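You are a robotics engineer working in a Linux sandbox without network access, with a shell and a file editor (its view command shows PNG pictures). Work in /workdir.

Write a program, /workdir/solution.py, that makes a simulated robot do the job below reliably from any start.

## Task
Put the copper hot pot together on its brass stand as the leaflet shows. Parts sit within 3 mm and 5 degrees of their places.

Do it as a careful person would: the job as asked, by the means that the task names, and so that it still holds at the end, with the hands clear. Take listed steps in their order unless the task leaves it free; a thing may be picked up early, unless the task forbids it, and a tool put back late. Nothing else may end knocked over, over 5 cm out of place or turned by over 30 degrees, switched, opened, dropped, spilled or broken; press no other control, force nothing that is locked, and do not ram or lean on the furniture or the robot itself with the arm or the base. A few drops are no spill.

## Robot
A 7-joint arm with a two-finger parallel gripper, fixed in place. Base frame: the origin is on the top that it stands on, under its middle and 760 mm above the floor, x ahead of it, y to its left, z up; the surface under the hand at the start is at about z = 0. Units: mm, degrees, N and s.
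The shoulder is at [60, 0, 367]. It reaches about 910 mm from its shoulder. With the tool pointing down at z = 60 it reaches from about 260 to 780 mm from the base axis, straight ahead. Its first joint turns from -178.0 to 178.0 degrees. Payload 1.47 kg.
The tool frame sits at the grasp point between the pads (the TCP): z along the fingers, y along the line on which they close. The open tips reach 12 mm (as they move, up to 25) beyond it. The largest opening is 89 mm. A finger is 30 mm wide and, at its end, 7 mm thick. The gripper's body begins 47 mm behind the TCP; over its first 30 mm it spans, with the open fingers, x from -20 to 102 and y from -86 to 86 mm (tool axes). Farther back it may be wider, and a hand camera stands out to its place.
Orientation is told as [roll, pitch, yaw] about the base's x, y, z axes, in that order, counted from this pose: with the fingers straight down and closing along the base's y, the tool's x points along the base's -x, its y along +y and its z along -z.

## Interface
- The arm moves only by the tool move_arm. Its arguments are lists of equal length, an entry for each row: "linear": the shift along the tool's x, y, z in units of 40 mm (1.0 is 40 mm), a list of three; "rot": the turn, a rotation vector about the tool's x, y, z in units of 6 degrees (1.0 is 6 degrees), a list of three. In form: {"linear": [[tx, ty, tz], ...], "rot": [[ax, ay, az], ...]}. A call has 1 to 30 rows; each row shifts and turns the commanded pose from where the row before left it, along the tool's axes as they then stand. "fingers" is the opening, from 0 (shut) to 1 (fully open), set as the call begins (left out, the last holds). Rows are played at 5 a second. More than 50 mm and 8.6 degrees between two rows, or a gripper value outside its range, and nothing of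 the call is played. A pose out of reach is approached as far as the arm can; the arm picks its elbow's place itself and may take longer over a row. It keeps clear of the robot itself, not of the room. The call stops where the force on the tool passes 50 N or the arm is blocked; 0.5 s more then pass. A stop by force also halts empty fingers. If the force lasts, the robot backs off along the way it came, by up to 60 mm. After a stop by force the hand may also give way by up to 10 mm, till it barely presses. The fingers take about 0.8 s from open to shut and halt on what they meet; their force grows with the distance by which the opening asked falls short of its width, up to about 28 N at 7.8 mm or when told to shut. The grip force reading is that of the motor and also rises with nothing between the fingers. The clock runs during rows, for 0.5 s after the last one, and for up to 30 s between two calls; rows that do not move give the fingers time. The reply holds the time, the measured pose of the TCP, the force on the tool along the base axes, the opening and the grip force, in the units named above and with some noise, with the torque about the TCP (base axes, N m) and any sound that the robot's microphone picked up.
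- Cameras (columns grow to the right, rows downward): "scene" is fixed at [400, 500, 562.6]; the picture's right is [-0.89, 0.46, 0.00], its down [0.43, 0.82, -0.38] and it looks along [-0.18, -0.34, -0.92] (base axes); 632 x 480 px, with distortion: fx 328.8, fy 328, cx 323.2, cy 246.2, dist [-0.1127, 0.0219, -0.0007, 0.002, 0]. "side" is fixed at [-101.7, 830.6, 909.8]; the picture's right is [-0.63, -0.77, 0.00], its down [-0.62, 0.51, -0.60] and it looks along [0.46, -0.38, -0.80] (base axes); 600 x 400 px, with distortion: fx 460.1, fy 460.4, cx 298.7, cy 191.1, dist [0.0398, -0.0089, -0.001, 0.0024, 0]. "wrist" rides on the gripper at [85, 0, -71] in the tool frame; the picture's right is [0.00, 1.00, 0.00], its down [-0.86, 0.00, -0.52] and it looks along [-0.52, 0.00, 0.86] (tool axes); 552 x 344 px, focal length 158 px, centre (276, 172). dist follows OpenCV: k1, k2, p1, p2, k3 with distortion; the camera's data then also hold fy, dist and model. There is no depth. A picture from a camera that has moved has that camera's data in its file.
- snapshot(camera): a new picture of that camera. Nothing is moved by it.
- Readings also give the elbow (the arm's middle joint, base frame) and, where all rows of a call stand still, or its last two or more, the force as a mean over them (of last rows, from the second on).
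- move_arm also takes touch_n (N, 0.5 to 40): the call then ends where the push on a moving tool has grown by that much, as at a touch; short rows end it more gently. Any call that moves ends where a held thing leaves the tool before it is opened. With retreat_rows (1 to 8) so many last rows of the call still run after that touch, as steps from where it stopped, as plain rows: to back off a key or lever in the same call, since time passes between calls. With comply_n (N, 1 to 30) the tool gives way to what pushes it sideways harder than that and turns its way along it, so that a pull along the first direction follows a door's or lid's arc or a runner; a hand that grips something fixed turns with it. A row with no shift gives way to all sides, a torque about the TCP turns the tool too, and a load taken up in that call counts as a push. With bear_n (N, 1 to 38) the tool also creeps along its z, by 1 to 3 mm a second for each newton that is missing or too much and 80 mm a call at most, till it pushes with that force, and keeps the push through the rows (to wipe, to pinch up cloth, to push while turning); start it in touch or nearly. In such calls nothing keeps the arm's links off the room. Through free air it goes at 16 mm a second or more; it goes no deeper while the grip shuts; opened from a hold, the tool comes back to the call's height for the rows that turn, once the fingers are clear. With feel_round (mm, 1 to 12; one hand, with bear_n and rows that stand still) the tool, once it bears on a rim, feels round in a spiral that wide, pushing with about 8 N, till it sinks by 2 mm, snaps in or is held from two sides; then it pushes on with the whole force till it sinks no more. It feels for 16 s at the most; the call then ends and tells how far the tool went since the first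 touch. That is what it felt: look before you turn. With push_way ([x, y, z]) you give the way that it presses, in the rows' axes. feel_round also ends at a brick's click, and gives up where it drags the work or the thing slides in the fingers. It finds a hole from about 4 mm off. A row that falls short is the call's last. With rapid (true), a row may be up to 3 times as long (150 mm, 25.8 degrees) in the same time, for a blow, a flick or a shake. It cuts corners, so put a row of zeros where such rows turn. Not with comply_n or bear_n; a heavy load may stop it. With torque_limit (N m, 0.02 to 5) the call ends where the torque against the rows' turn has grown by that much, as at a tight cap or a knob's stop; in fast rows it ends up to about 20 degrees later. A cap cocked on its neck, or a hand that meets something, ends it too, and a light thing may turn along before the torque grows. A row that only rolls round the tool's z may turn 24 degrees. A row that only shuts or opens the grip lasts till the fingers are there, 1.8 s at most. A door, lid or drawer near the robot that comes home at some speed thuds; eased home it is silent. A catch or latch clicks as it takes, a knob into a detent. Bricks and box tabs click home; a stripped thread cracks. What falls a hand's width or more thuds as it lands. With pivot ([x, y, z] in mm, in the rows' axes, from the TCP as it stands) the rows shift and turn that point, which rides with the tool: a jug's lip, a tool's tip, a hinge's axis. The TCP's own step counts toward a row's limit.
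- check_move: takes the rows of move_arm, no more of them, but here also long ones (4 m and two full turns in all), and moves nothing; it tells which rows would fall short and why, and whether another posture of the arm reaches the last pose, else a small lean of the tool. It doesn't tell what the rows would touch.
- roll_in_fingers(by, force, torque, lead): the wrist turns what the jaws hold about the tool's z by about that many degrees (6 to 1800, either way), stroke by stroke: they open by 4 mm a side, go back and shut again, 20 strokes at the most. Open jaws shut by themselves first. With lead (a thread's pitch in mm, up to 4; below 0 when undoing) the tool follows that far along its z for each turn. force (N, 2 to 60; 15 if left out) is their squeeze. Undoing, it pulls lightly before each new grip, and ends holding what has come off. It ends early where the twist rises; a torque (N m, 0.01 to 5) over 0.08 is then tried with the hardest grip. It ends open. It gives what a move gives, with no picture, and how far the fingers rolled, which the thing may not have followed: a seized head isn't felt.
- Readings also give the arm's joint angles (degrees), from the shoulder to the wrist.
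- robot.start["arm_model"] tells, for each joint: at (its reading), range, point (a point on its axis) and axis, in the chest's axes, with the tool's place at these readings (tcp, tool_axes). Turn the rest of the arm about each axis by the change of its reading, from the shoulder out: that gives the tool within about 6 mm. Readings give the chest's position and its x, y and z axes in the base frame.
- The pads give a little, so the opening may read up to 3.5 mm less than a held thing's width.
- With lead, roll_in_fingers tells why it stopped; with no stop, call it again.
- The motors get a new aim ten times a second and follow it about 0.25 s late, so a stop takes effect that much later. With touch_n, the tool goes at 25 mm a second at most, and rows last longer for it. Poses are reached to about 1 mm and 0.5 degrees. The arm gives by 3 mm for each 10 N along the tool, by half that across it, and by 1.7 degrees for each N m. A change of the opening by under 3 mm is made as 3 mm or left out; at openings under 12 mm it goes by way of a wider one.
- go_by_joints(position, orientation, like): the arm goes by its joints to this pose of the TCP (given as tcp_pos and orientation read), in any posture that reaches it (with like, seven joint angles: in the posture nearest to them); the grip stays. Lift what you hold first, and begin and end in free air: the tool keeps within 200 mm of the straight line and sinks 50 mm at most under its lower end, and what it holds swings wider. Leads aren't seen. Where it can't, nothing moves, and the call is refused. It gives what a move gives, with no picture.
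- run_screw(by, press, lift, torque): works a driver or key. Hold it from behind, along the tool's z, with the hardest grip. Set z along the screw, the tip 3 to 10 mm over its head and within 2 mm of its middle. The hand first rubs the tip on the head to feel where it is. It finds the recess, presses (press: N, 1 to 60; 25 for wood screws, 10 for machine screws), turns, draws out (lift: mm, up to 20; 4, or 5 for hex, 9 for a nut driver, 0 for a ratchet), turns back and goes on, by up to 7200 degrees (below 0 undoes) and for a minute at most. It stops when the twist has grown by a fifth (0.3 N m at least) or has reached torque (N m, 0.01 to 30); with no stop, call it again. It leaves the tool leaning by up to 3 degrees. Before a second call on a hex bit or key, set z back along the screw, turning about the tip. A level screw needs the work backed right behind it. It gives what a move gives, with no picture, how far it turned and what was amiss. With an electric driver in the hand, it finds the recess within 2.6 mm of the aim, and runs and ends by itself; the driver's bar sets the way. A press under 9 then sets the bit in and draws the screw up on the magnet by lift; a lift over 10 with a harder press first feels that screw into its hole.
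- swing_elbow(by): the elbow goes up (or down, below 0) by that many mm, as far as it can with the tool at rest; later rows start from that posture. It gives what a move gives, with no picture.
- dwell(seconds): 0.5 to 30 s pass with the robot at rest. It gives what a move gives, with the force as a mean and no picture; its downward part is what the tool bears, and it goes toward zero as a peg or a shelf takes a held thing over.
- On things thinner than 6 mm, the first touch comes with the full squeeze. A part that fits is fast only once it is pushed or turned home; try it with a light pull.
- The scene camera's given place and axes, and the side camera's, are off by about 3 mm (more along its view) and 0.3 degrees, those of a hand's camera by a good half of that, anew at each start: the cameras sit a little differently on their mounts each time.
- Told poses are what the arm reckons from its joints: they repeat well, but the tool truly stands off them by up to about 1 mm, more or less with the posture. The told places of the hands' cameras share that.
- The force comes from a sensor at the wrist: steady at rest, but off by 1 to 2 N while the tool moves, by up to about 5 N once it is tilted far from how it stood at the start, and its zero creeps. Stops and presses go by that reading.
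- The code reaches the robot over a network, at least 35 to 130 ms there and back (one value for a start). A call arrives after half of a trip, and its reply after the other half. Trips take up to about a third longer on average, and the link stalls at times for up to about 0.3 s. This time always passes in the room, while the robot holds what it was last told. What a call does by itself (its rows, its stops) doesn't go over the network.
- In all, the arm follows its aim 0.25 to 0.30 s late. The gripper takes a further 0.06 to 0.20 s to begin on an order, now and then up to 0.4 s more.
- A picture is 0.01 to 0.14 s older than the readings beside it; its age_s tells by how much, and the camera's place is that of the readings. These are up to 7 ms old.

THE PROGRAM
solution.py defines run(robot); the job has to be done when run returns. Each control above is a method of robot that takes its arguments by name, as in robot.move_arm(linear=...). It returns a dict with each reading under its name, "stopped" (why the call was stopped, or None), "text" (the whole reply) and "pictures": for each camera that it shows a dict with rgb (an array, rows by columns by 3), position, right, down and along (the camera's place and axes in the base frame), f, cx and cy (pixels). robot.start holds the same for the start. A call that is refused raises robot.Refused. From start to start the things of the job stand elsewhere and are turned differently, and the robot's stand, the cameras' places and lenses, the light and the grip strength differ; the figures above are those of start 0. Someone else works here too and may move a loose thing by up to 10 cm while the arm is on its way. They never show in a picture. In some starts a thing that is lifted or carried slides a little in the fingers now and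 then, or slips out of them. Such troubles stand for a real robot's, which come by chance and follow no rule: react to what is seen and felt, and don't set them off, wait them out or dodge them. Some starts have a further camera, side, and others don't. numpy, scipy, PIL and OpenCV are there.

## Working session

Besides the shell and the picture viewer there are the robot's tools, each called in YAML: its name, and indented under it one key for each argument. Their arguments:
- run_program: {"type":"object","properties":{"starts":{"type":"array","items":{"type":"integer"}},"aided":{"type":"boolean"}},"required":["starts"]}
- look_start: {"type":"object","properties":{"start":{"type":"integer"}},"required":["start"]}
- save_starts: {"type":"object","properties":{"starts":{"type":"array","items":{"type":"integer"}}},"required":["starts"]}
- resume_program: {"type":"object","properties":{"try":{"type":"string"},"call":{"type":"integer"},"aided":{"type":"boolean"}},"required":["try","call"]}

Start 0 reads:
time: 0.0
tcp_pos: [353.6, 292.4, 285.7]
orientation: [0.0, 0.0, -0.1]
force: [0.0, 0.0, 0.0]
ft_torque: [0.0, 0.0, 0.0]
finger_gap: 88.8
grip_force: 0.2
joint angles: [39.6, -7.7, 5.2, 132.5, 0.9, 55.2, -135.8]
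elbow: [67.0, 12.0, 664.0]
chest position: [-0.0, 0.0, 367.0]
chest axes: [[1.0, -0.0004, 0.0], [0.0004, 1.0, 0.0], [0.0, 0.0, 1.0]]
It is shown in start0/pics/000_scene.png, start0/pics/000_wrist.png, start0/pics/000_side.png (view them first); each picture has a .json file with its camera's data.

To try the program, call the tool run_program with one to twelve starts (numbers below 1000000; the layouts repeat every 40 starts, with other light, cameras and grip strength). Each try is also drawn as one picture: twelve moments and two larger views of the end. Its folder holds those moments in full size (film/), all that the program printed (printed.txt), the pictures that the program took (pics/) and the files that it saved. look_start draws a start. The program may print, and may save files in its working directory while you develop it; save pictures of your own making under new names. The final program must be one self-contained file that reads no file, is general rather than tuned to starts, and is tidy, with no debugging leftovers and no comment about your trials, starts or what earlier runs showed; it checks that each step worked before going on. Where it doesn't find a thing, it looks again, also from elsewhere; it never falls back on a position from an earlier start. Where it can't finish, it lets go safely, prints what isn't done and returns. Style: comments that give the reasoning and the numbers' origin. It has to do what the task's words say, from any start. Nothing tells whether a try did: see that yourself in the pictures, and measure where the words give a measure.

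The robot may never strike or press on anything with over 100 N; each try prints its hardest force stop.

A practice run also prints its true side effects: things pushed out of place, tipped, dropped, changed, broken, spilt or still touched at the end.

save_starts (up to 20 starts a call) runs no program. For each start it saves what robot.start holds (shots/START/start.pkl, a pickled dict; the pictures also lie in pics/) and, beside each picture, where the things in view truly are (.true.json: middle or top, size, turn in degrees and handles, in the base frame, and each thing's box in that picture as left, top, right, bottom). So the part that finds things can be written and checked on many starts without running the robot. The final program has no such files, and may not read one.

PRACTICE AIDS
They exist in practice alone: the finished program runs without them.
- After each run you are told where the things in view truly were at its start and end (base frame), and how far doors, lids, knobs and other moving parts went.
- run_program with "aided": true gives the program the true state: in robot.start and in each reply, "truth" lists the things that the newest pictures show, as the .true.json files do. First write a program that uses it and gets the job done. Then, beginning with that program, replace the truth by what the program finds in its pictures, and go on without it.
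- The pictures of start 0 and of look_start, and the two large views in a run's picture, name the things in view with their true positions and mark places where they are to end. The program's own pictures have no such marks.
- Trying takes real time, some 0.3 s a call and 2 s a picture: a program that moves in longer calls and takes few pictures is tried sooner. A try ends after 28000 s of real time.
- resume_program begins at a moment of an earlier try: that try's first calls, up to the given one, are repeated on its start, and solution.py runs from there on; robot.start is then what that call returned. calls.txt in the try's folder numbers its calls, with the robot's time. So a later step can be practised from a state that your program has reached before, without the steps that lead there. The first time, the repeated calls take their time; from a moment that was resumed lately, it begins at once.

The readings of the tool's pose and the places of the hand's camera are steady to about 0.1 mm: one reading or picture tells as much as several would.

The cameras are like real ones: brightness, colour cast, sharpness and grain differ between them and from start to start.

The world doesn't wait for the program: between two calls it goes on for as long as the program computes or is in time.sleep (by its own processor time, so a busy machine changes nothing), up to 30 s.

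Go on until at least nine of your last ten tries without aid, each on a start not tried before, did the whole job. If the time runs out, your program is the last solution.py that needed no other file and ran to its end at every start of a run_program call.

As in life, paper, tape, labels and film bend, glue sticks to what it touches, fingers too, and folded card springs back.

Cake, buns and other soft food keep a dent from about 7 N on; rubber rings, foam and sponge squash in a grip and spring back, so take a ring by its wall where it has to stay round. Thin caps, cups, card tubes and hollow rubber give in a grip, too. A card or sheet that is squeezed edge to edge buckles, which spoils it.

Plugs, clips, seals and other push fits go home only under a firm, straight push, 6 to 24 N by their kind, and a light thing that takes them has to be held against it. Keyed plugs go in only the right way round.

```bash
cd /workdir; ls -laR . | head -50; cat start0/pics/*.json; nproc; python3 -V
```

```text
.:
total 16
drwxr-xr-x  4 agent agent 4096 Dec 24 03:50 .
drwxr-xr-x 22 root  root  4096 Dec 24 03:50 ..
drwxr-xr-x  2 agent agent 4096 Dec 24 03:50 pics
drwxr-xr-x  3 agent agent 4096 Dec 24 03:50 start0

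./pics:
total 8
drwxr-xr-x 2 agent agent 4096 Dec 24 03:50 .
drwxr-xr-x 4 agent agent 4096 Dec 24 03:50 ..

./start0:
total 12
drwxr-xr-x 3 agent agent 4096 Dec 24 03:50 .
drwxr-xr-x 4 agent agent 4096 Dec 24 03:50 ..
drwxr-xr-x 2 agent agent 4096 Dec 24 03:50 pics

./start0/pics:
total 1100
drwxr-xr-x 2 agent agent   4096 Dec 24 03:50 .
drwxr-xr-x 3 agent agent   4096 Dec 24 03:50 ..
-rw-r--r-- 1 agent agent    273 Jan  1  1970 000_scene.json
-rw-r--r-- 1 agent agent 441815 Jan  1  1970 000_scene.png
-rw-r--r-- 1 agent agent    275 Jan  1  1970 000_side.json
-rw-r--r-- 1 agent agent 366147 Jan  1  1970 000_side.png
-rw-r--r-- 1 agent agent    193 Jan  1  1970 000_wrist.json
-rw-r--r-- 1 agent agent 291299 Jan  1  1970 000_wrist.png
{"position": [400.0, 500.0, 562.6], "right": [-0.8863, 0.4632, 0.0], "down": [0.4281, 0.8191, -0.3818], "along": [-0.1768, -0.3383, -0.9243], "f": 328.8, "cx": 323.2, "cy": 246.2, "fy": 328.0, "dist": [-0.1127, 0.0219, -0.0007, 0.002, 0], "model": "radial", "age_s": 0.091}{"position": [-101.7, 830.6, 909.8], "right": [-0.6326, -0.7745, 0.0], "down": [-0.6212, 0.5074, -0.5972], "along": [0.4625, -0.3778, -0.8021], "f": 460.1, "cx": 298.7, "cy": 191.1, "fy": 460.4, "dist": [0.0398, -0.0089, -0.001, 0.0024, 0], "model": "radial", "age_s": 0.108}{"position": [268.8, 291.5, 356.5], "right": [0.0002, 1.0, -0.0025], "down": [0.8559, 0.0011, 0.5171], "along": [0.5171, -0.0022, -0.8559], "f": 157.5, "cx": 276.0, "cy": 172.0, "age_s": 0.027}2
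Python 3.13.15
```

View /workdir/start0/pics/000_scene.png

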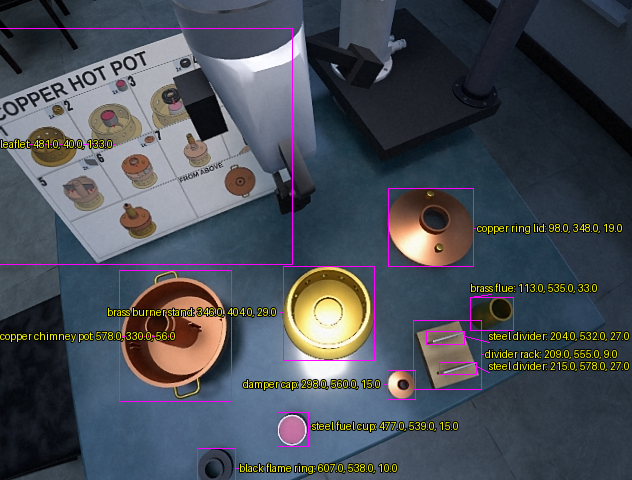

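View /workdir/start0/pics/000_wrist.png

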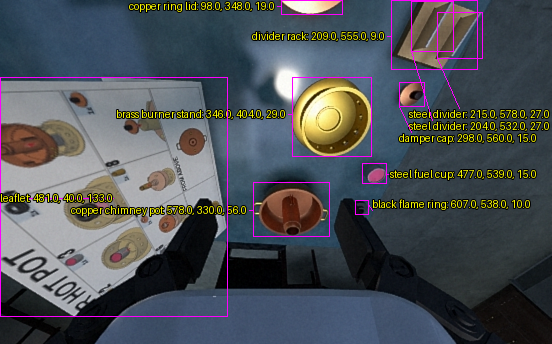

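View /workdir/start0/pics/000_side.png

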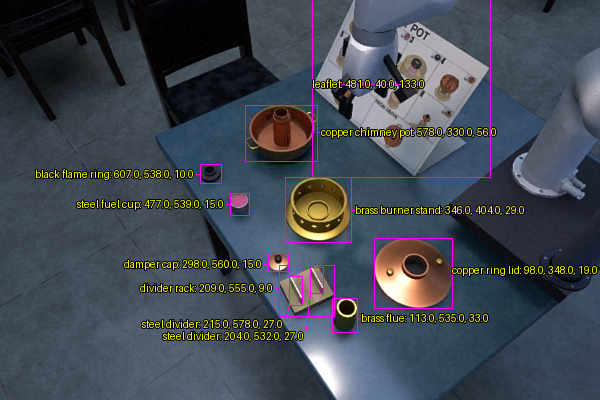

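save_starts:
  starts: [0,1,2,3,4,5,6,7,8,9,10,11,12,13,14,15,16,17,18,19]

```text
shots/0: start.pkl, pics/000_scene.true.json, pics/000_wrist.true.json, pics/000_side.true.json
shots/1: start.pkl, pics/000_scene.true.json, pics/000_wrist.true.json, pics/000_side.true.json
shots/2: start.pkl, pics/000_scene.true.json, pics/000_wrist.true.json, pics/000_side.true.json
shots/3: start.pkl, pics/000_scene.true.json, pics/000_wrist.true.json, pics/000_side.true.json
shots/4: start.pkl, pics/000_scene.true.json, pics/000_wrist.true.json, pics/000_side.true.json
shots/5: start.pkl, pics/000_scene.true.json, pics/000_wrist.true.json, pics/000_side.true.json
shots/6: start.pkl, pics/000_scene.true.json, pics/000_wrist.true.json, pics/000_side.true.json
shots/7: start.pkl, pics/000_scene.true.json, pics/000_wrist.true.json, pics/000_side.true.json
shots/8: start.pkl, pics/000_scene.true.json, pics/000_wrist.true.json, pics/000_side.true.json
shots/9: start.pkl, pics/000_scene.true.json, pics/000_wrist.true.json, pics/000_side.true.json
shots/10: start.pkl, pics/000_scene.true.json, pics/000_wrist.true.json, pics/000_side.true.json
shots/11: start.pkl, pics/000_scene.true.json, pics/000_wrist.true.json, pics/000_side.true.json
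shots/12: start.pkl, pics/000_scene.true.json, pics/000_wrist.true.json, pics/000_side.true.json
shots/13: start.pkl, pics/000_scene.true.json, pics/000_wrist.true.json, pics/000_side.true.json
shots/14: start.pkl, pics/000_scene.true.json, pics/000_wrist.true.json, pics/000_side.true.json
shots/15: start.pkl, pics/000_scene.true.json, pics/000_wrist.true.json, pics/000_side.true.json
shots/16: start.pkl, pics/000_scene.true.json, pics/000_wrist.true.json, pics/000_side.true.json
shots/17: start.pkl, pics/000_scene.true.json, pics/000_wrist.true.json, pics/000_side.true.json
shots/18: start.pkl, pics/000_scene.true.json, pics/000_wrist.true.json, pics/000_side.true.json
shots/19: start.pkl, pics/000_scene.true.json, pics/000_wrist.true.json, pics/000_side.true.json
```

```bash
cd /workdir; ls shots shots/0 shots/0/pics; cat shots/0/pics/*scene.true.json
```

```text
shots:
0
1
10
11
12
13
14
15
16
17
18
19
2
3
4
5
6
7
8
9

shots/0:
pics
start.pkl

shots/0/pics:
000_scene.json
000_scene.png
000_scene.true.json
000_side.json
000_side.png
000_side.true.json
000_wrist.json
000_wrist.png
000_wrist.true.json
{"time_s": 0.0, "things": [{"name": "steel fuel cup", "centre": [477.0, 539.0, 15.0], "size": [44.0, 44.0, 30.0], "yaw": 91.0, "tilt": 0, "foot_top_z": [0.0, 30.0], "box": [277, 412, 308, 446]}, {"name": "black flame ring", "centre": [607.0, 538.0, 10.0], "size": [52.0, 52.0, 20.0], "yaw": 108.0, "tilt": 0, "foot_top_z": [0.0, 20.0], "box": [197, 448, 235, 488]}, {"name": "copper chimney pot", "centre": [578.0, 330.0, 56.0], "size": [164.0, 207.0, 112.0], "yaw": 172.0, "tilt": 0, "foot_top_z": [0.0, 112.0], "box": [119, 270, 231, 401]}, {"name": "steel divider", "centre": [215.0, 578.0, 27.0], "size": [52.0, 3.0, 41.0], "yaw": -13.0, "tilt": 0, "foot_top_z": [6.0, 47.0],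 "box": [439, 362, 476, 374]}, {"name": "steel divider", "centre": [204.0, 532.0, 27.0], "size": [52.0, 3.0, 41.0], "yaw": 167.0, "tilt": 0, "foot_top_z": [6.0, 47.0], "box": [426, 331, 464, 344]}, {"name": "copper ring lid", "centre": [98.0, 348.0, 19.0], "size": [164.0, 164.0, 37.0], "yaw": 64.0, "tilt": 0, "foot_top_z": [0.0, 37.0], "box": [388, 188, 473, 266]}, {"name": "brass flue", "centre": [113.0, 535.0, 33.0], "size": [46.0, 46.0, 66.0], "yaw": 174.0, "tilt": 0, "foot_top_z": [0.0, 66.0], "box": [470, 297, 513, 330]}, {"name": "damper cap", "centre": [298.0, 560.0, 15.0], "size": [42.0, 42.0, 30.0], "yaw": 4.0, "tilt": 0, "foot_top_z": [0.0, 30.0], "box": [387, 370, 415, 399]}, {"name": "brass burner stand", "centre": [346.0, 404.0, 29.0], "size": [156.0, 156.0, 58.0], "yaw": 175.0, "tilt": 0, "foot_top_z": [0.0, 58.0], "box": [283, 266, 374, 360]}, {"name": "leaflet", "centre": [481.0, 40.0, 133.0], "size": [420.0, 193.0, 265.0], "yaw": 177.0, "tilt": 0, "foot_top_z": [0.0, 265.0], "box": [-13, 28, 292, 264]}, {"name": "divider rack", "centre": [209.0, 555.0, 9.0], "size": [75.0, 90.0, 18.0], "yaw": 167.0, "tilt": 0, "foot_top_z": [0.0, 18.0], "box": [413, 320, 481, 389]}]}
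```

save_starts:
  starts: [20,21,22,23,24,25,26,27,28,29,30,31,32,33,34,35,36,37,38,39]

```text
shots/20: start.pkl, pics/000_scene.true.json, pics/000_wrist.true.json, pics/000_side.true.json
shots/21: start.pkl, pics/000_scene.true.json, pics/000_wrist.true.json, pics/000_side.true.json
shots/22: start.pkl, pics/000_scene.true.json, pics/000_wrist.true.json, pics/000_side.true.json
shots/23: start.pkl, pics/000_scene.true.json, pics/000_wrist.true.json, pics/000_side.true.json
shots/24: start.pkl, pics/000_scene.true.json, pics/000_wrist.true.json, pics/000_side.true.json
shots/25: start.pkl, pics/000_scene.true.json, pics/000_wrist.true.json, pics/000_side.true.json
shots/26: start.pkl, pics/000_scene.true.json, pics/000_wrist.true.json, pics/000_side.true.json
shots/27: start.pkl, pics/000_scene.true.json, pics/000_wrist.true.json, pics/000_side.true.json
shots/28: start.pkl, pics/000_scene.true.json, pics/000_wrist.true.json, pics/000_side.true.json
shots/29: start.pkl, pics/000_scene.true.json, pics/000_wrist.true.json, pics/000_side.true.json
shots/30: start.pkl, pics/000_scene.true.json, pics/000_wrist.true.json, pics/000_side.true.json
shots/31: start.pkl, pics/000_scene.true.json, pics/000_wrist.true.json, pics/000_side.true.json
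shots/32: start.pkl, pics/000_scene.true.json, pics/000_wrist.true.json, pics/000_side.true.json
shots/33: start.pkl, pics/000_scene.true.json, pics/000_wrist.true.json, pics/000_side.true.json
shots/34: start.pkl, pics/000_scene.true.json, pics/000_wrist.true.json, pics/000_side.true.json
shots/35: start.pkl, pics/000_scene.true.json, pics/000_wrist.true.json, pics/000_side.true.json
shots/36: start.pkl, pics/000_scene.true.json, pics/000_wrist.true.json, pics/000_side.true.json
shots/37: start.pkl, pics/000_scene.true.json, pics/000_wrist.true.json, pics/000_side.true.json
shots/38: start.pkl, pics/000_scene.true.json, pics/000_wrist.true.json, pics/000_side.true.json
shots/39: start.pkl, pics/000_scene.true.json, pics/000_wrist.true.json, pics/000_side.true.json
```

```bash
cd /workdir; python3 -c "
import pickle
s=pickle.load(open('shots/0/start.pkl','rb'))
for k,v in s.items():
    if k!='pictures': print(k,v)
for k,v in s['pictures'].items(): print(k,{a:(b if a!='rgb' else b.shape) for a,b in v.items()})
"
python3 -c "
from PIL import Image
for name,rng in (('a',range(0,6)),('b',range(6,12))):
    W=Image.new('RGB',(632*3,480*2))
    for n,i in enumerate(rng):
        W.paste(Image.open(f'shots/{i}/pics/000_scene.png'),(632*(n%3),480*(n//3)))
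    W.save(f'/tmp/m_{name}.png')
"
```

```text
stopped None
text time: 0.0
tcp_pos: [353.6, 292.4, 285.7]
orientation: [0.0, 0.0, -0.1]
force: [0.0, 0.0, 0.0]
ft_torque: [0.0, 0.0, 0.0]
finger_gap: 88.8
grip_force: 0.2
joint angles: [39.6, -7.7, 5.2, 132.5, 0.9, 55.2, -135.8]
elbow: [67.0, 12.0, 664.0]
chest position: [-0.0, 0.0, 367.0]
chest axes: [[1.0, -0.0004, 0.0], [0.0004, 1.0, 0.0], [0.0, 0.0, 1.0]]
time 0.0
tcp_pos [353.6, 292.4, 285.7]
orientation [0.0, 0.0, -0.1]
force [0.0, 0.0, 0.0]
ft_torque [0.0, 0.0, 0.0]
finger_gap 88.8
grip_force 0.2
joint angles [39.6, -7.7, 5.2, 132.5, 0.9, 55.2, -135.8]
elbow [67.0, 12.0, 664.0]
chest position [-0.0, 0.0, 367.0]
chest axes [[1.0, -0.0004, 0.0], [0.0004, 1.0, 0.0], [0.0, 0.0, 1.0]]
arm_model {'at': [39.58, -7.73, 5.17, 132.55, 0.85, 55.16, -135.75], 'range': [[-175.0, 175.0], [-116.0, 118.0], [-175.0, 175.0], [-3.0, 181.0], [-175.0, 175.0], [-95.0, 178.0], [-175.0, 175.0]], 'point': [[60.0, 0.0, 0.0], [60.0, 0.0, 0.0], [29.6, -25.1, 290.4], [66.5, 11.5, 297.4], [298.9, 239.3, 165.3], [298.9, 239.3, 165.3], [353.4, 292.3, 68.3]], 'axis': [[0.0, 0.0, 1.0], [-0.6372, 0.7707, 0.0], [-0.1037, -0.0857, 0.9909], [-0.7034, 0.7107, -0.0121], [0.5881, 0.5724, -0.5713], [-0.6974, 0.7167, 0.0001], [-0.0001, 0.0, -1.0]], 'slides': [False, False, False, False, False, False, False], 'tcp': [353.3, 292.3, -81.5], 'tool_axes': [[-1.0, 0.0005, 0.0001], [0.0005, 1.0, 0.0], [-0.0001, 0.0, -1.0]]}
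scene {'position': array([400. , 500. , 562.6]), 'right': array([-0.8863,  0.4632,  0.    ]), 'down': array([ 0.4281,  0.8191, -0.3818]), 'along': array([-0.1768, -0.3383, -0.9243]), 'f': 328.8, 'cx': 323.2, 'cy': 246.2, 'fy': 328.0, 'dist': array([-0.1127,  0.0219, -0.0007,  0.002 ,  0.    ]), 'model': 'radial', 'age_s': 0.091, 'rgb': (480, 632, 3)}
wrist {'position': array([268.8, 291.5, 356.5]), 'right': array([ 2.0e-04,  1.0e+00, -2.5e-03]), 'down': array([0.8559, 0.0011, 0.5171]), 'along': array([ 0.5171, -0.0022, -0.8559]), 'f': 157.5, 'cx': 276.0, 'cy': 172.0, 'age_s': 0.027, 'rgb': (344, 552, 3)}
side {'position': array([-101.7,  830.6,  909.8]), 'right': array([-0.6326, -0.7745,  0.    ]), 'down': array([-0.6212,  0.5074, -0.5972]), 'along': array([ 0.4625, -0.3778, -0.8021]), 'f': 460.1, 'cx': 298.7, 'cy': 191.1, 'fy': 460.4, 'dist': array([ 0.0398, -0.0089, -0.001 ,  0.0024,  0.    ]), 'model': 'radial', 'age_s': 0.108, 'rgb': (400, 600, 3)}
```

View /tmp/m_a.png

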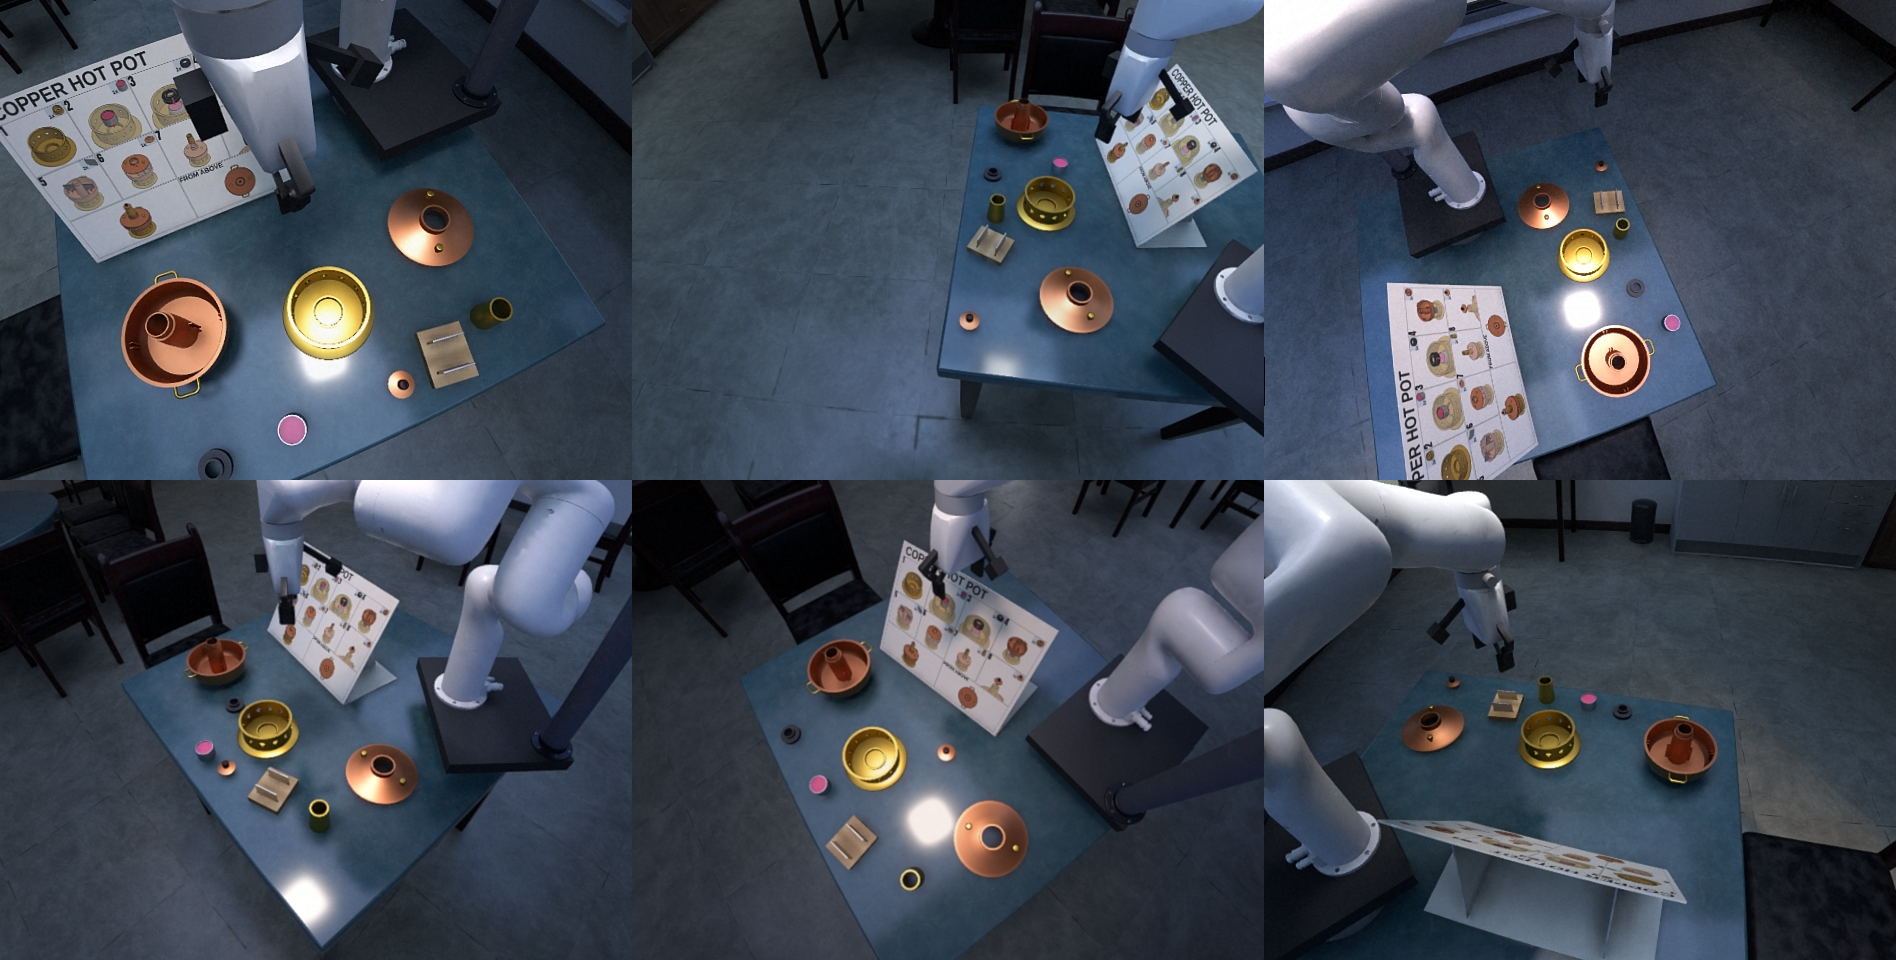

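```bash
cd /workdir; cat > /tmp/tab.py <<'E'
import json,glob,pickle,numpy as np
allt={}
for i in range(40):
    T={}
    for f in glob.glob(f'shots/{i}/pics/*.true.json'):
        for t in json.load(open(f))['things']:
            T[(t['name'],tuple(t['centre']))]=t
    s=pickle.load(open(f'shots/{i}/start.pkl','rb'))
    P=s['pictures']
    print(i,s['tcp_pos'],s['orientation'],s['joint angles'],{k:(np.round(v['position']).tolist(),v['f'],v['rgb'].shape[:2]) for k,v in P.items()})
    for (n,c),t in T.items(): allt.setdefault(n,[]).append((i,c,t['size'],t['yaw'],t['foot_top_z'],[k for k in t if k not in('name','centre','size','yaw','tilt','foot_top_z','box')]))
for n,v in allt.items():
    c=np.array([x[1] for x in v]); print(n,len(v),c.min(0),c.max(0),set(tuple(x[2]) for x in v),set(tuple(x[4]) for x in v), 'r',np.hypot(c[:,0],c[:,1]).min(),np.hypot(c[:,0],c[:,1]).max())
    print('   yaw',[int(x[3]) for x in v])
E
python3 /tmp/tab.py
```

```text
0 [353.6, 292.4, 285.7] [0.0, 0.0, -0.1] [39.6, -7.7, 5.2, 132.5, 0.9, 55.2, -135.8] {'scene': ([400.0, 500.0, 563.0], 328.8, (480, 632)), 'wrist': ([269.0, 292.0, 356.0], 157.5, (344, 552)), 'side': ([-102.0, 831.0, 910.0], 460.1, (400, 600))}
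1 [437.5, 35.8, 315.9] [0.0, 0.0, 0.0] [79.5, -41.8, -62.1, 133.4, -37.9, 73.4, -142.6] {'scene': ([220.0, 650.0, 722.0], 364.0, (480, 632)), 'wrist': ([352.0, 37.0, 387.0], 157.5, (344, 552)), 'side': ([285.0, 908.0, 1121.0], 555.8, (400, 600))}
2 [462.2, 2.4, 290.6] [0.0, 0.0, 0.0] [74.7, -30.0, -67.6, 132.7, -31.1, 63.5, -154.7] {'scene': ([220.0, -500.0, 722.0], 256.3, (480, 632)), 'wrist': ([376.0, 2.0, 362.0], 157.5, (344, 552)), 'side': ([807.0, -987.0, 662.0], 515.4, (400, 600))}
3 [461.0, -42.1, 310.3] [0.0, 0.0, 0.1] [82.0, 61.3, -111.4, 127.1, 54.8, 88.0, 129.9] {'scene': ([400.0, 650.0, 723.0], 377.0, (480, 632)), 'wrist': ([377.0, -42.0, 381.0], 157.5, (344, 552)), 'side': ([698.0, 750.0, 801.0], 555.8, (400, 600))}
4 [422.2, 175.6, 300.8] [0.0, 0.0, 0.2] [75.5, -16.4, -46.7, 132.9, -13.8, 59.2, -143.2] {'scene': ([50.0, 500.0, 722.0], 307.2, (480, 632)), 'wrist': ([338.0, 175.0, 372.0], 157.5, (344, 552)), 'side': ([-357.0, 912.0, 706.0], 531.0, (400, 600))}
5 [454.1, 87.9, 286.9] [0.0, 0.0, 0.0] [89.5, -31.9, -69.6, 132.5, -33.4, 64.1, -140.8] {'scene': ([220.0, -500.0, 722.0], 384.0, (480, 632)), 'wrist': ([368.0, 88.0, 358.0], 157.5, (344, 552)), 'side': ([1331.0, -46.0, 676.0], 555.8, (400, 600))}
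6 [520.3, -122.2, 264.3] [0.0, -0.1, 0.1] [61.3, 47.2, -91.4, 117.8, 50.4, 72.4, 129.3] {'scene': ([400.0, 500.0, 562.0], 334.7, (480, 632)), 'wrist': ([435.0, -122.0, 335.0], 157.5, (344, 552)), 'side': ([223.0, 710.0, 722.0], 437.1, (400, 600))}
7 [423.7, 144.1, 329.1] [0.0, 0.0, 0.1] [73.6, -22.6, -46.8, 131.6, -18.0, 65.4, -143.3] {'scene': ([220.0, 650.0, 562.0], 292.8, (480, 632)), 'wrist': ([339.0, 145.0, 400.0], 157.5, (344, 552)), 'side': ([-405.0, 1066.0, 1105.0], 555.8, (400, 600))}
8 [362.9, -297.9, 293.9] [0.0, 0.1, 0.1] [-49.2, -6.3, 4.6, 129.6, 0.6, 56.8, 134.9] {'scene': ([220.0, 500.0, 723.0], 305.8, (480, 632)), 'wrist': ([278.0, -297.0, 365.0], 157.5, (344, 552)), 'side': ([479.0, -1461.0, 868.0], 555.8, (400, 600))}
9 [239.9, -269.1, 295.0] [0.0, 0.0, 0.1] [-61.0, -27.0, 4.4, 147.9, 2.3, 59.0, 121.7] {'scene': ([400.0, 650.0, 562.0], 315.1, (480, 632)), 'wrist': ([156.0, -269.0, 366.0], 157.5, (344, 552)), 'side': ([674.0, 248.0, 883.0], 429.8, (400, 600))}
10 [283.6, 316.9, 272.9] [0.0, -0.1, 0.1] [47.9, -11.8, 6.7, 138.9, 1.6, 52.8, -126.6] {'scene': ([400.0, -500.0, 562.0], 351.1, (480, 632)), 'wrist': ([198.0, 317.0, 344.0], 157.5, (344, 552)), 'side': ([551.0, 651.0, 859.0], 394.1, (400, 600))}
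11 [246.1, -376.5, 329.2] [0.1, 0.0, 0.2] [-67.3, -9.3, 3.4, 126.7, 0.6, 62.7, 115.6] {'scene': ([400.0, -500.0, 562.0], 256.3, (480, 632)), 'wrist': ([162.0, -376.0, 400.0], 157.5, (344, 552)), 'side': ([624.0, -1328.0, 866.0], 555.8, (400, 600))}
12 [241.8, 366.7, 281.4] [0.0, 0.0, 0.0] [57.3, -8.3, 6.2, 133.9, 1.1, 54.4, -117.2] {'scene': ([400.0, 500.0, 562.0], 345.6, (480, 632)), 'wrist': ([156.0, 367.0, 352.0], 157.5, (344, 552)), 'side': ([1418.0, 89.0, 616.0], 552.2, (400, 600))}
13 [412.5, 30.0, 353.1] [0.0, 0.0, 0.0] [80.0, -51.8, -55.6, 132.3, -40.7, 85.0, -137.8] {'scene': ([220.0, 500.0, 722.0], 338.5, (480, 632)), 'wrist': ([327.0, 30.0, 424.0], 157.5, (344, 552)), 'side': ([634.0, 1088.0, 1031.0], 555.8, (400, 600))}
14 [416.7, -202.2, 316.0] [0.0, -0.1, 0.0] [-39.0, -10.8, 9.0, 130.3, 2.0, 60.3, 148.8] {'scene': ([50.0, -650.0, 562.0], 263.1, (480, 632)), 'wrist': ([332.0, -202.0, 387.0], 157.5, (344, 552)), 'side': ([969.0, -1253.0, 910.0], 555.8, (400, 600))}
15 [-6.6, 530.7, 301.2] [0.0, 0.0, -0.1] [92.4, 13.6, 5.2, 104.3, -1.4, 62.2, -81.8] {'scene': ([400.0, 500.0, 722.0], 310.8, (480, 632)), 'wrist': ([-92.0, 530.0, 372.0], 157.5, (344, 552)), 'side': ([-221.0, 899.0, 881.0], 517.6, (400, 600))}
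16 [461.3, -31.2, 275.6] [0.0, 0.0, 0.0] [78.1, -40.1, -73.3, 132.9, -42.0, 67.4, -151.5] {'scene': ([400.0, -500.0, 563.0], 256.3, (480, 632)), 'wrist': ([375.0, -32.0, 346.0], 157.5, (344, 552)), 'side': ([860.0, -800.0, 839.0], 502.5, (400, 600))}
17 [185.1, -404.5, 263.5] [0.0, 0.0, 0.1] [-74.9, -4.1, 2.0, 132.7, 0.2, 51.5, 107.0] {'scene': ([400.0, -650.0, 722.0], 308.5, (480, 632)), 'wrist': ([99.0, -405.0, 334.0], 157.5, (344, 552)), 'side': ([1032.0, 424.0, 1118.0], 555.8, (400, 600))}
18 [456.3, 79.8, 340.3] [0.2, 0.0, 0.0] [91.9, -41.2, -65.4, 125.9, -37.7, 77.3, -137.1] {'scene': ([220.0, 500.0, 563.0], 300.4, (480, 632)), 'wrist': ([371.0, 80.0, 411.0], 157.5, (344, 552)), 'side': ([174.0, 727.0, 793.0], 437.1, (400, 600))}
19 [-80.6, 381.7, 324.6] [0.0, 0.0, 0.1] [103.8, -11.7, 6.1, 129.8, 1.3, 61.8, -70.9] {'scene': ([220.0, 650.0, 722.0], 337.8, (480, 632)), 'wrist': ([-165.0, 382.0, 396.0], 157.5, (344, 552)), 'side': ([875.0, 1134.0, 723.0], 489.4, (400, 600))}
20 [414.2, -207.7, 325.0] [-0.1, 0.0, 0.0] [-38.3, -11.1, 7.4, 129.0, 1.5, 62.0, 148.3] {'scene': ([50.0, 500.0, 723.0], 355.1, (480, 632)), 'wrist': ([328.0, -207.0, 396.0], 157.5, (344, 552)), 'side': ([1653.0, 155.0, 1021.0], 555.8, (400, 600))}
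21 [339.5, 313.2, 285.8] [0.0, 0.0, 0.0] [41.1, -6.7, 7.0, 131.4, 1.0, 55.3, -132.5] {'scene': ([400.0, -500.0, 562.0], 306.5, (480, 632)), 'wrist': ([254.0, 312.0, 357.0], 157.5, (344, 552)), 'side': ([616.0, 831.0, 769.0], 555.4, (400, 600))}
22 [442.8, 134.5, 286.6] [0.0, 0.0, 0.0] [93.9, -28.1, -68.3, 132.6, -29.8, 62.1, -136.9] {'scene': ([50.0, 500.0, 723.0], 299.3, (480, 632)), 'wrist': ([357.0, 134.0, 358.0], 157.5, (344, 552)), 'side': ([14.0, 1153.0, 823.0], 496.5, (400, 600))}
23 [445.5, -125.5, 303.9] [0.0, 0.0, -0.1] [-106.1, -52.2, 70.6, 128.4, 49.2, 80.0, 122.7] {'scene': ([50.0, 650.0, 722.0], 316.0, (480, 632)), 'wrist': ([361.0, -126.0, 375.0], 157.5, (344, 552)), 'side': ([609.0, 646.0, 929.0], 423.7, (400, 600))}
24 [440.2, -142.5, 325.2] [0.0, -0.1, 0.0] [-60.8, -15.2, 37.4, 129.8, 10.3, 62.7, 150.9] {'scene': ([50.0, -650.0, 722.0], 355.4, (480, 632)), 'wrist': ([355.0, -142.0, 396.0], 157.5, (344, 552)), 'side': ([569.0, -809.0, 956.0], 427.9, (400, 600))}
25 [293.6, 335.6, 271.0] [0.0, 0.0, 0.1] [49.1, -7.6, 6.0, 134.9, 1.0, 52.6, -125.7] {'scene': ([220.0, 650.0, 723.0], 319.5, (480, 632)), 'wrist': ([208.0, 335.0, 342.0], 157.5, (344, 552)), 'side': ([482.0, 678.0, 869.0], 381.8, (400, 600))}
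26 [462.6, 6.8, 259.3] [0.0, 0.0, 0.0] [84.4, -38.9, -75.9, 134.2, -42.5, 64.3, -146.1] {'scene': ([50.0, 650.0, 563.0], 324.9, (480, 632)), 'wrist': ([378.0, 6.0, 331.0], 157.5, (344, 552)), 'side': ([1700.0, 135.0, 787.0], 555.8, (400, 600))}
27 [395.0, -218.1, 312.6] [0.1, 0.0, 0.2] [-52.2, -12.9, 18.0, 132.4, 4.6, 60.1, 142.9] {'scene': ([400.0, 500.0, 563.0], 273.9, (480, 632)), 'wrist': ([311.0, -218.0, 384.0], 157.5, (344, 552)), 'side': ([388.0, 693.0, 913.0], 436.6, (400, 600))}
28 [442.6, -136.7, 290.3] [0.0, 0.0, 0.1] [-107.3, -50.6, 72.5, 129.7, 49.2, 76.9, 121.5] {'scene': ([220.0, 500.0, 562.0], 310.7, (480, 632)), 'wrist': ([357.0, -137.0, 361.0], 157.5, (344, 552)), 'side': ([589.0, 676.0, 848.0], 400.7, (400, 600))}
29 [96.1, -463.6, 321.5] [0.0, 0.0, 0.0] [-85.4, -0.4, -0.2, 118.4, 0.0, 62.0, 94.4] {'scene': ([400.0, -500.0, 562.0], 256.3, (480, 632)), 'wrist': ([11.0, -463.0, 392.0], 157.5, (344, 552)), 'side': ([625.0, -842.0, 933.0], 398.9, (400, 600))}
30 [233.4, -298.4, 332.7] [0.0, 0.0, 0.0] [-64.8, -24.6, 4.4, 139.7, 2.0, 64.8, 118.3] {'scene': ([400.0, 650.0, 562.0], 365.2, (480, 632)), 'wrist': ([148.0, -299.0, 404.0], 157.5, (344, 552)), 'side': ([614.0, 263.0, 854.0], 411.8, (400, 600))}
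31 [369.8, 374.7, 285.1] [0.0, 0.0, 0.0] [44.4, 5.6, 6.2, 117.5, -0.7, 56.9, -129.0] {'scene': ([50.0, 500.0, 562.0], 286.6, (480, 632)), 'wrist': ([285.0, 376.0, 356.0], 157.5, (344, 552)), 'side': ([575.0, 816.0, 903.0], 480.7, (400, 600))}
32 [445.8, 190.5, 303.9] [0.0, 0.1, -0.1] [35.0, -5.9, -8.4, 127.4, -1.0, 58.5, -152.8] {'scene': ([400.0, 650.0, 563.0], 313.9, (480, 632)), 'wrist': ([361.0, 192.0, 375.0], 157.5, (344, 552)), 'side': ([520.0, 1018.0, 1053.0], 555.8, (400, 600))}
33 [398.4, 99.6, 354.6] [0.0, 0.0, -0.1] [70.3, -35.2, -44.3, 134.3, -24.8, 74.0, -140.9] {'scene': ([220.0, 650.0, 723.0], 338.0, (480, 632)), 'wrist': ([314.0, 100.0, 426.0], 157.5, (344, 552)), 'side': ([591.0, 742.0, 881.0], 430.3, (400, 600))}
34 [361.8, 335.5, 318.5] [0.1, 0.1, -0.1] [40.4, -2.9, 7.4, 121.7, 0.6, 61.2, -132.4] {'scene': ([400.0, -650.0, 723.0], 313.5, (480, 632)), 'wrist': ([277.0, 336.0, 390.0], 157.5, (344, 552)), 'side': ([545.0, 1312.0, 1315.0], 555.8, (400, 600))}
35 [459.0, -60.6, 304.1] [0.0, 0.0, 0.1] [-96.5, -52.8, 70.2, 128.6, 49.5, 80.4, 131.6] {'scene': ([50.0, 650.0, 723.0], 256.3, (480, 632)), 'wrist': ([374.0, -61.0, 375.0], 157.5, (344, 552)), 'side': ([454.0, 660.0, 935.0], 425.6, (400, 600))}
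36 [333.0, 354.4, 322.5] [0.0, 0.1, 0.0] [45.1, -3.8, 7.1, 122.0, 0.6, 61.9, -128.0] {'scene': ([400.0, 650.0, 723.0], 369.8, (480, 632)), 'wrist': ([247.0, 355.0, 394.0], 157.5, (344, 552)), 'side': ([1562.0, 146.0, 953.0], 555.8, (400, 600))}
37 [447.7, -116.9, 311.2] [0.0, 0.0, 0.1] [-105.2, -53.2, 69.6, 127.5, 49.3, 81.8, 123.4] {'scene': ([50.0, 650.0, 563.0], 374.3, (480, 632)), 'wrist': ([362.0, -116.0, 382.0], 157.5, (344, 552)), 'side': ([660.0, 854.0, 820.0], 524.3, (400, 600))}
38 [457.1, 70.0, 294.2] [-0.1, 0.1, -0.2] [88.1, -34.4, -69.3, 131.5, -35.2, 66.7, -141.4] {'scene': ([400.0, 500.0, 723.0], 268.5, (480, 632)), 'wrist': ([371.0, 71.0, 366.0], 157.5, (344, 552)), 'side': ([-8.0, 951.0, 860.0], 408.6, (400, 600))}
39 [282.3, -355.8, 345.0] [0.0, 0.0, 0.1] [-62.6, -10.1, 4.2, 124.8, 0.8, 65.3, 121.2] {'scene': ([400.0, 500.0, 722.0], 350.0, (480, 632)), 'wrist': ([198.0, -356.0, 416.0], 157.5, (344, 552)), 'side': ([973.0, -1062.0, 945.0], 555.8, (400, 600))}
steel fuel cup 40 [ 235. -641.   15.] [848. 651.  15.] {(44.0, 44.0, 30.0)} {(0.0, 30.0)} r 479.0375768141785 862.4442010936128
   yaw [91, 38, 93, -19, -68, -31, -96, -104, 121, 157, 6, 108, 61, -171, 157, 27, 56, 87, -18, -82, -164, -105, 95, 15, -129, 127, -51, 106, 21, 131, 109, 10, 41, -47, 118, -167, -158, -124, 11, -40]
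black flame ring 40 [ 211. -671.   10.] [886. 639.  10.] {(52.0, 52.0, 20.0)} {(0.0, 20.0)} r 381.6818046488462 886.3526386264103
   yaw [108, -97, 36, 65, 74, -52, 140, -159, -111, -85, 102, 102, 58, -47, -5, 50, -144, -166, 159, 12, 9, -63, 174, -87, -14, 16, -153, -128, -99, -166, -100, -75, -14, -113, -166, -47, 138, -90, -97, 12]
copper chimney pot 40 [ 238. -635.   56.] [796. 460.  56.] {(164.0, 207.0, 112.0)} {(0.0, 112.0)} r 562.8001421463929 810.7601371552502
   yaw [172, -128, 85, 131, -175, -50, 109, 174, -112, 87, -37, -92, 93, 135, -158, 172, 93, 37, 49, -95, -142, 39, -90, 135, 20, 51, 53, 141, -118, 87, 92, 122, 137, -83, 30, -55, 148, 147, -78, 88]
steel divider 80 [ 151. -252.   27.] [671. 681.  27.] {(52.0, 3.0, 41.0)} {(6.0, 47.0)} r 413.7825515896 729.4086646044177
   yaw [-13, 167, -73, 107, -109, 71, -29, 151, 10, -170, -45, 135, -52, 128, 4, -176, -90, 90, -90, 90, -58, 122, -96, 84, -62, 118, -50, 130, -113, 67, -6, 174, -126, 54, -92, 88, -34, 146, -11, 169, -69, 111, -48, 132, -3, 177, -58, 122, -83, 97, -68, 112, -69, 111, -41, 139, -50, 130, -115, 65, -98, 82, -47, 133, -50, 130, -52, 128, -51, 129, -66, 114, -33, 147, -77, 103, -14, 166, -98, 82]
copper ring lid 40 [   1. -151.   19.] [426. 474.  19.] {(164.0, 164.0, 37.0)} {(0.0, 37.0)} r 252.2478939456185 477.1802594408113
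   yaw [64, 154, -97, -45, -155, -114, 140, 47, 10, 99, 52, 81, 126, 105, -158, -169, 96, 37, 142, 120, 113, 118, 49, 133, 176, 141, 131, 159, 131, 90, 19, -45, -63, -164, 93, 28, 125, 154, -148, 153]
brass flue 40 [  74. -295.   33.] [620. 691.  33.] {(46.0, 46.0, 66.0)} {(0.0, 66.0)} r 386.0945480060551 701.3422844802672
   yaw [174, -116, -162, 118, -148, -106, -26, -110, -160, 47, 153, -59, 23, 5, 108, 5, -13, 80, 118, 36, -117, 134, -144, 20, 9, 39, -99, -50, -85, -73, -175, 22, -36, -133, -145, -143, 38, -101, 25, -124]
damper cap 40 [   6. -113.   15.] [635. 671.  15.] {(42.0, 42.0, 30.0)} {(0.0, 30.0)} r 325.25989608311687 678.1187211690885
   yaw [4, -163, 116, -137, 107, 154, 42, -153, -146, 14, 177, -91, 104, 112, 11, 157, 170, -174, 36, -169, 118, 139, -171, -10, 95, 80, 42, -174, 33, -92, -8, -131, -138, -95, -47, -82, -140, 150, -76, -150]
brass burner stand 30 [ 296. -346.   29.] [601. 504.  29.] {(156.0, 156.0, 58.0)} {(0.0, 58.0)} r 424.3017793976358 611.346873714097
   yaw [175, 130, 85, 130, 175, 130, 130, 175, 85, 85, 85, 130, 85, 175, 85, 85, 130, 130, 130, 85, 130, 130, 130, 85, 130, 130, 130, 130, 130, 85]
leaflet 24 [  11. -473.  133.] [492. 177. 133.] {(420.0, 193.0, 265.0)} {(0.0, 265.0)} r 407.14862151307847 516.2518765099068
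   yaw [177, 138, 123, -171, 127, 135, 179, 74, 101, 71, 125, 92, 144, 141, 157, 111, 132, 125, 133, 80, 92, 132, 118, 172]
divider rack 26 [ 153. -238.    9.] [599. 599.   9.] {(75.0, 90.0, 18.0)} {(0.0, 18.0)} r 436.85810053151124 677.2422018746322
   yaw [167, 107, 71, 151, 135, 128, 90, 122, 84, 118, 130, 67, 174, 54, 146, 132, 97, 112, 111, 133, 130, 128, 129, 114, 147, 82]
```

```bash
cd /workdir; python3 -c "
from PIL import Image
for name,rng in (('b',range(6,18)),('c',range(18,30)),('d',range(30,40))):
    W=Image.new('RGB',(500*4,380*3))
    for n,i in enumerate(rng):
        W.paste(Image.open(f'shots/{i}/pics/000_scene.png').resize((500,380)),(500*(n%4),380*(n//4)))
    W.save(f'/tmp/m_{name}.png')
"
```

```text
(no output)
```

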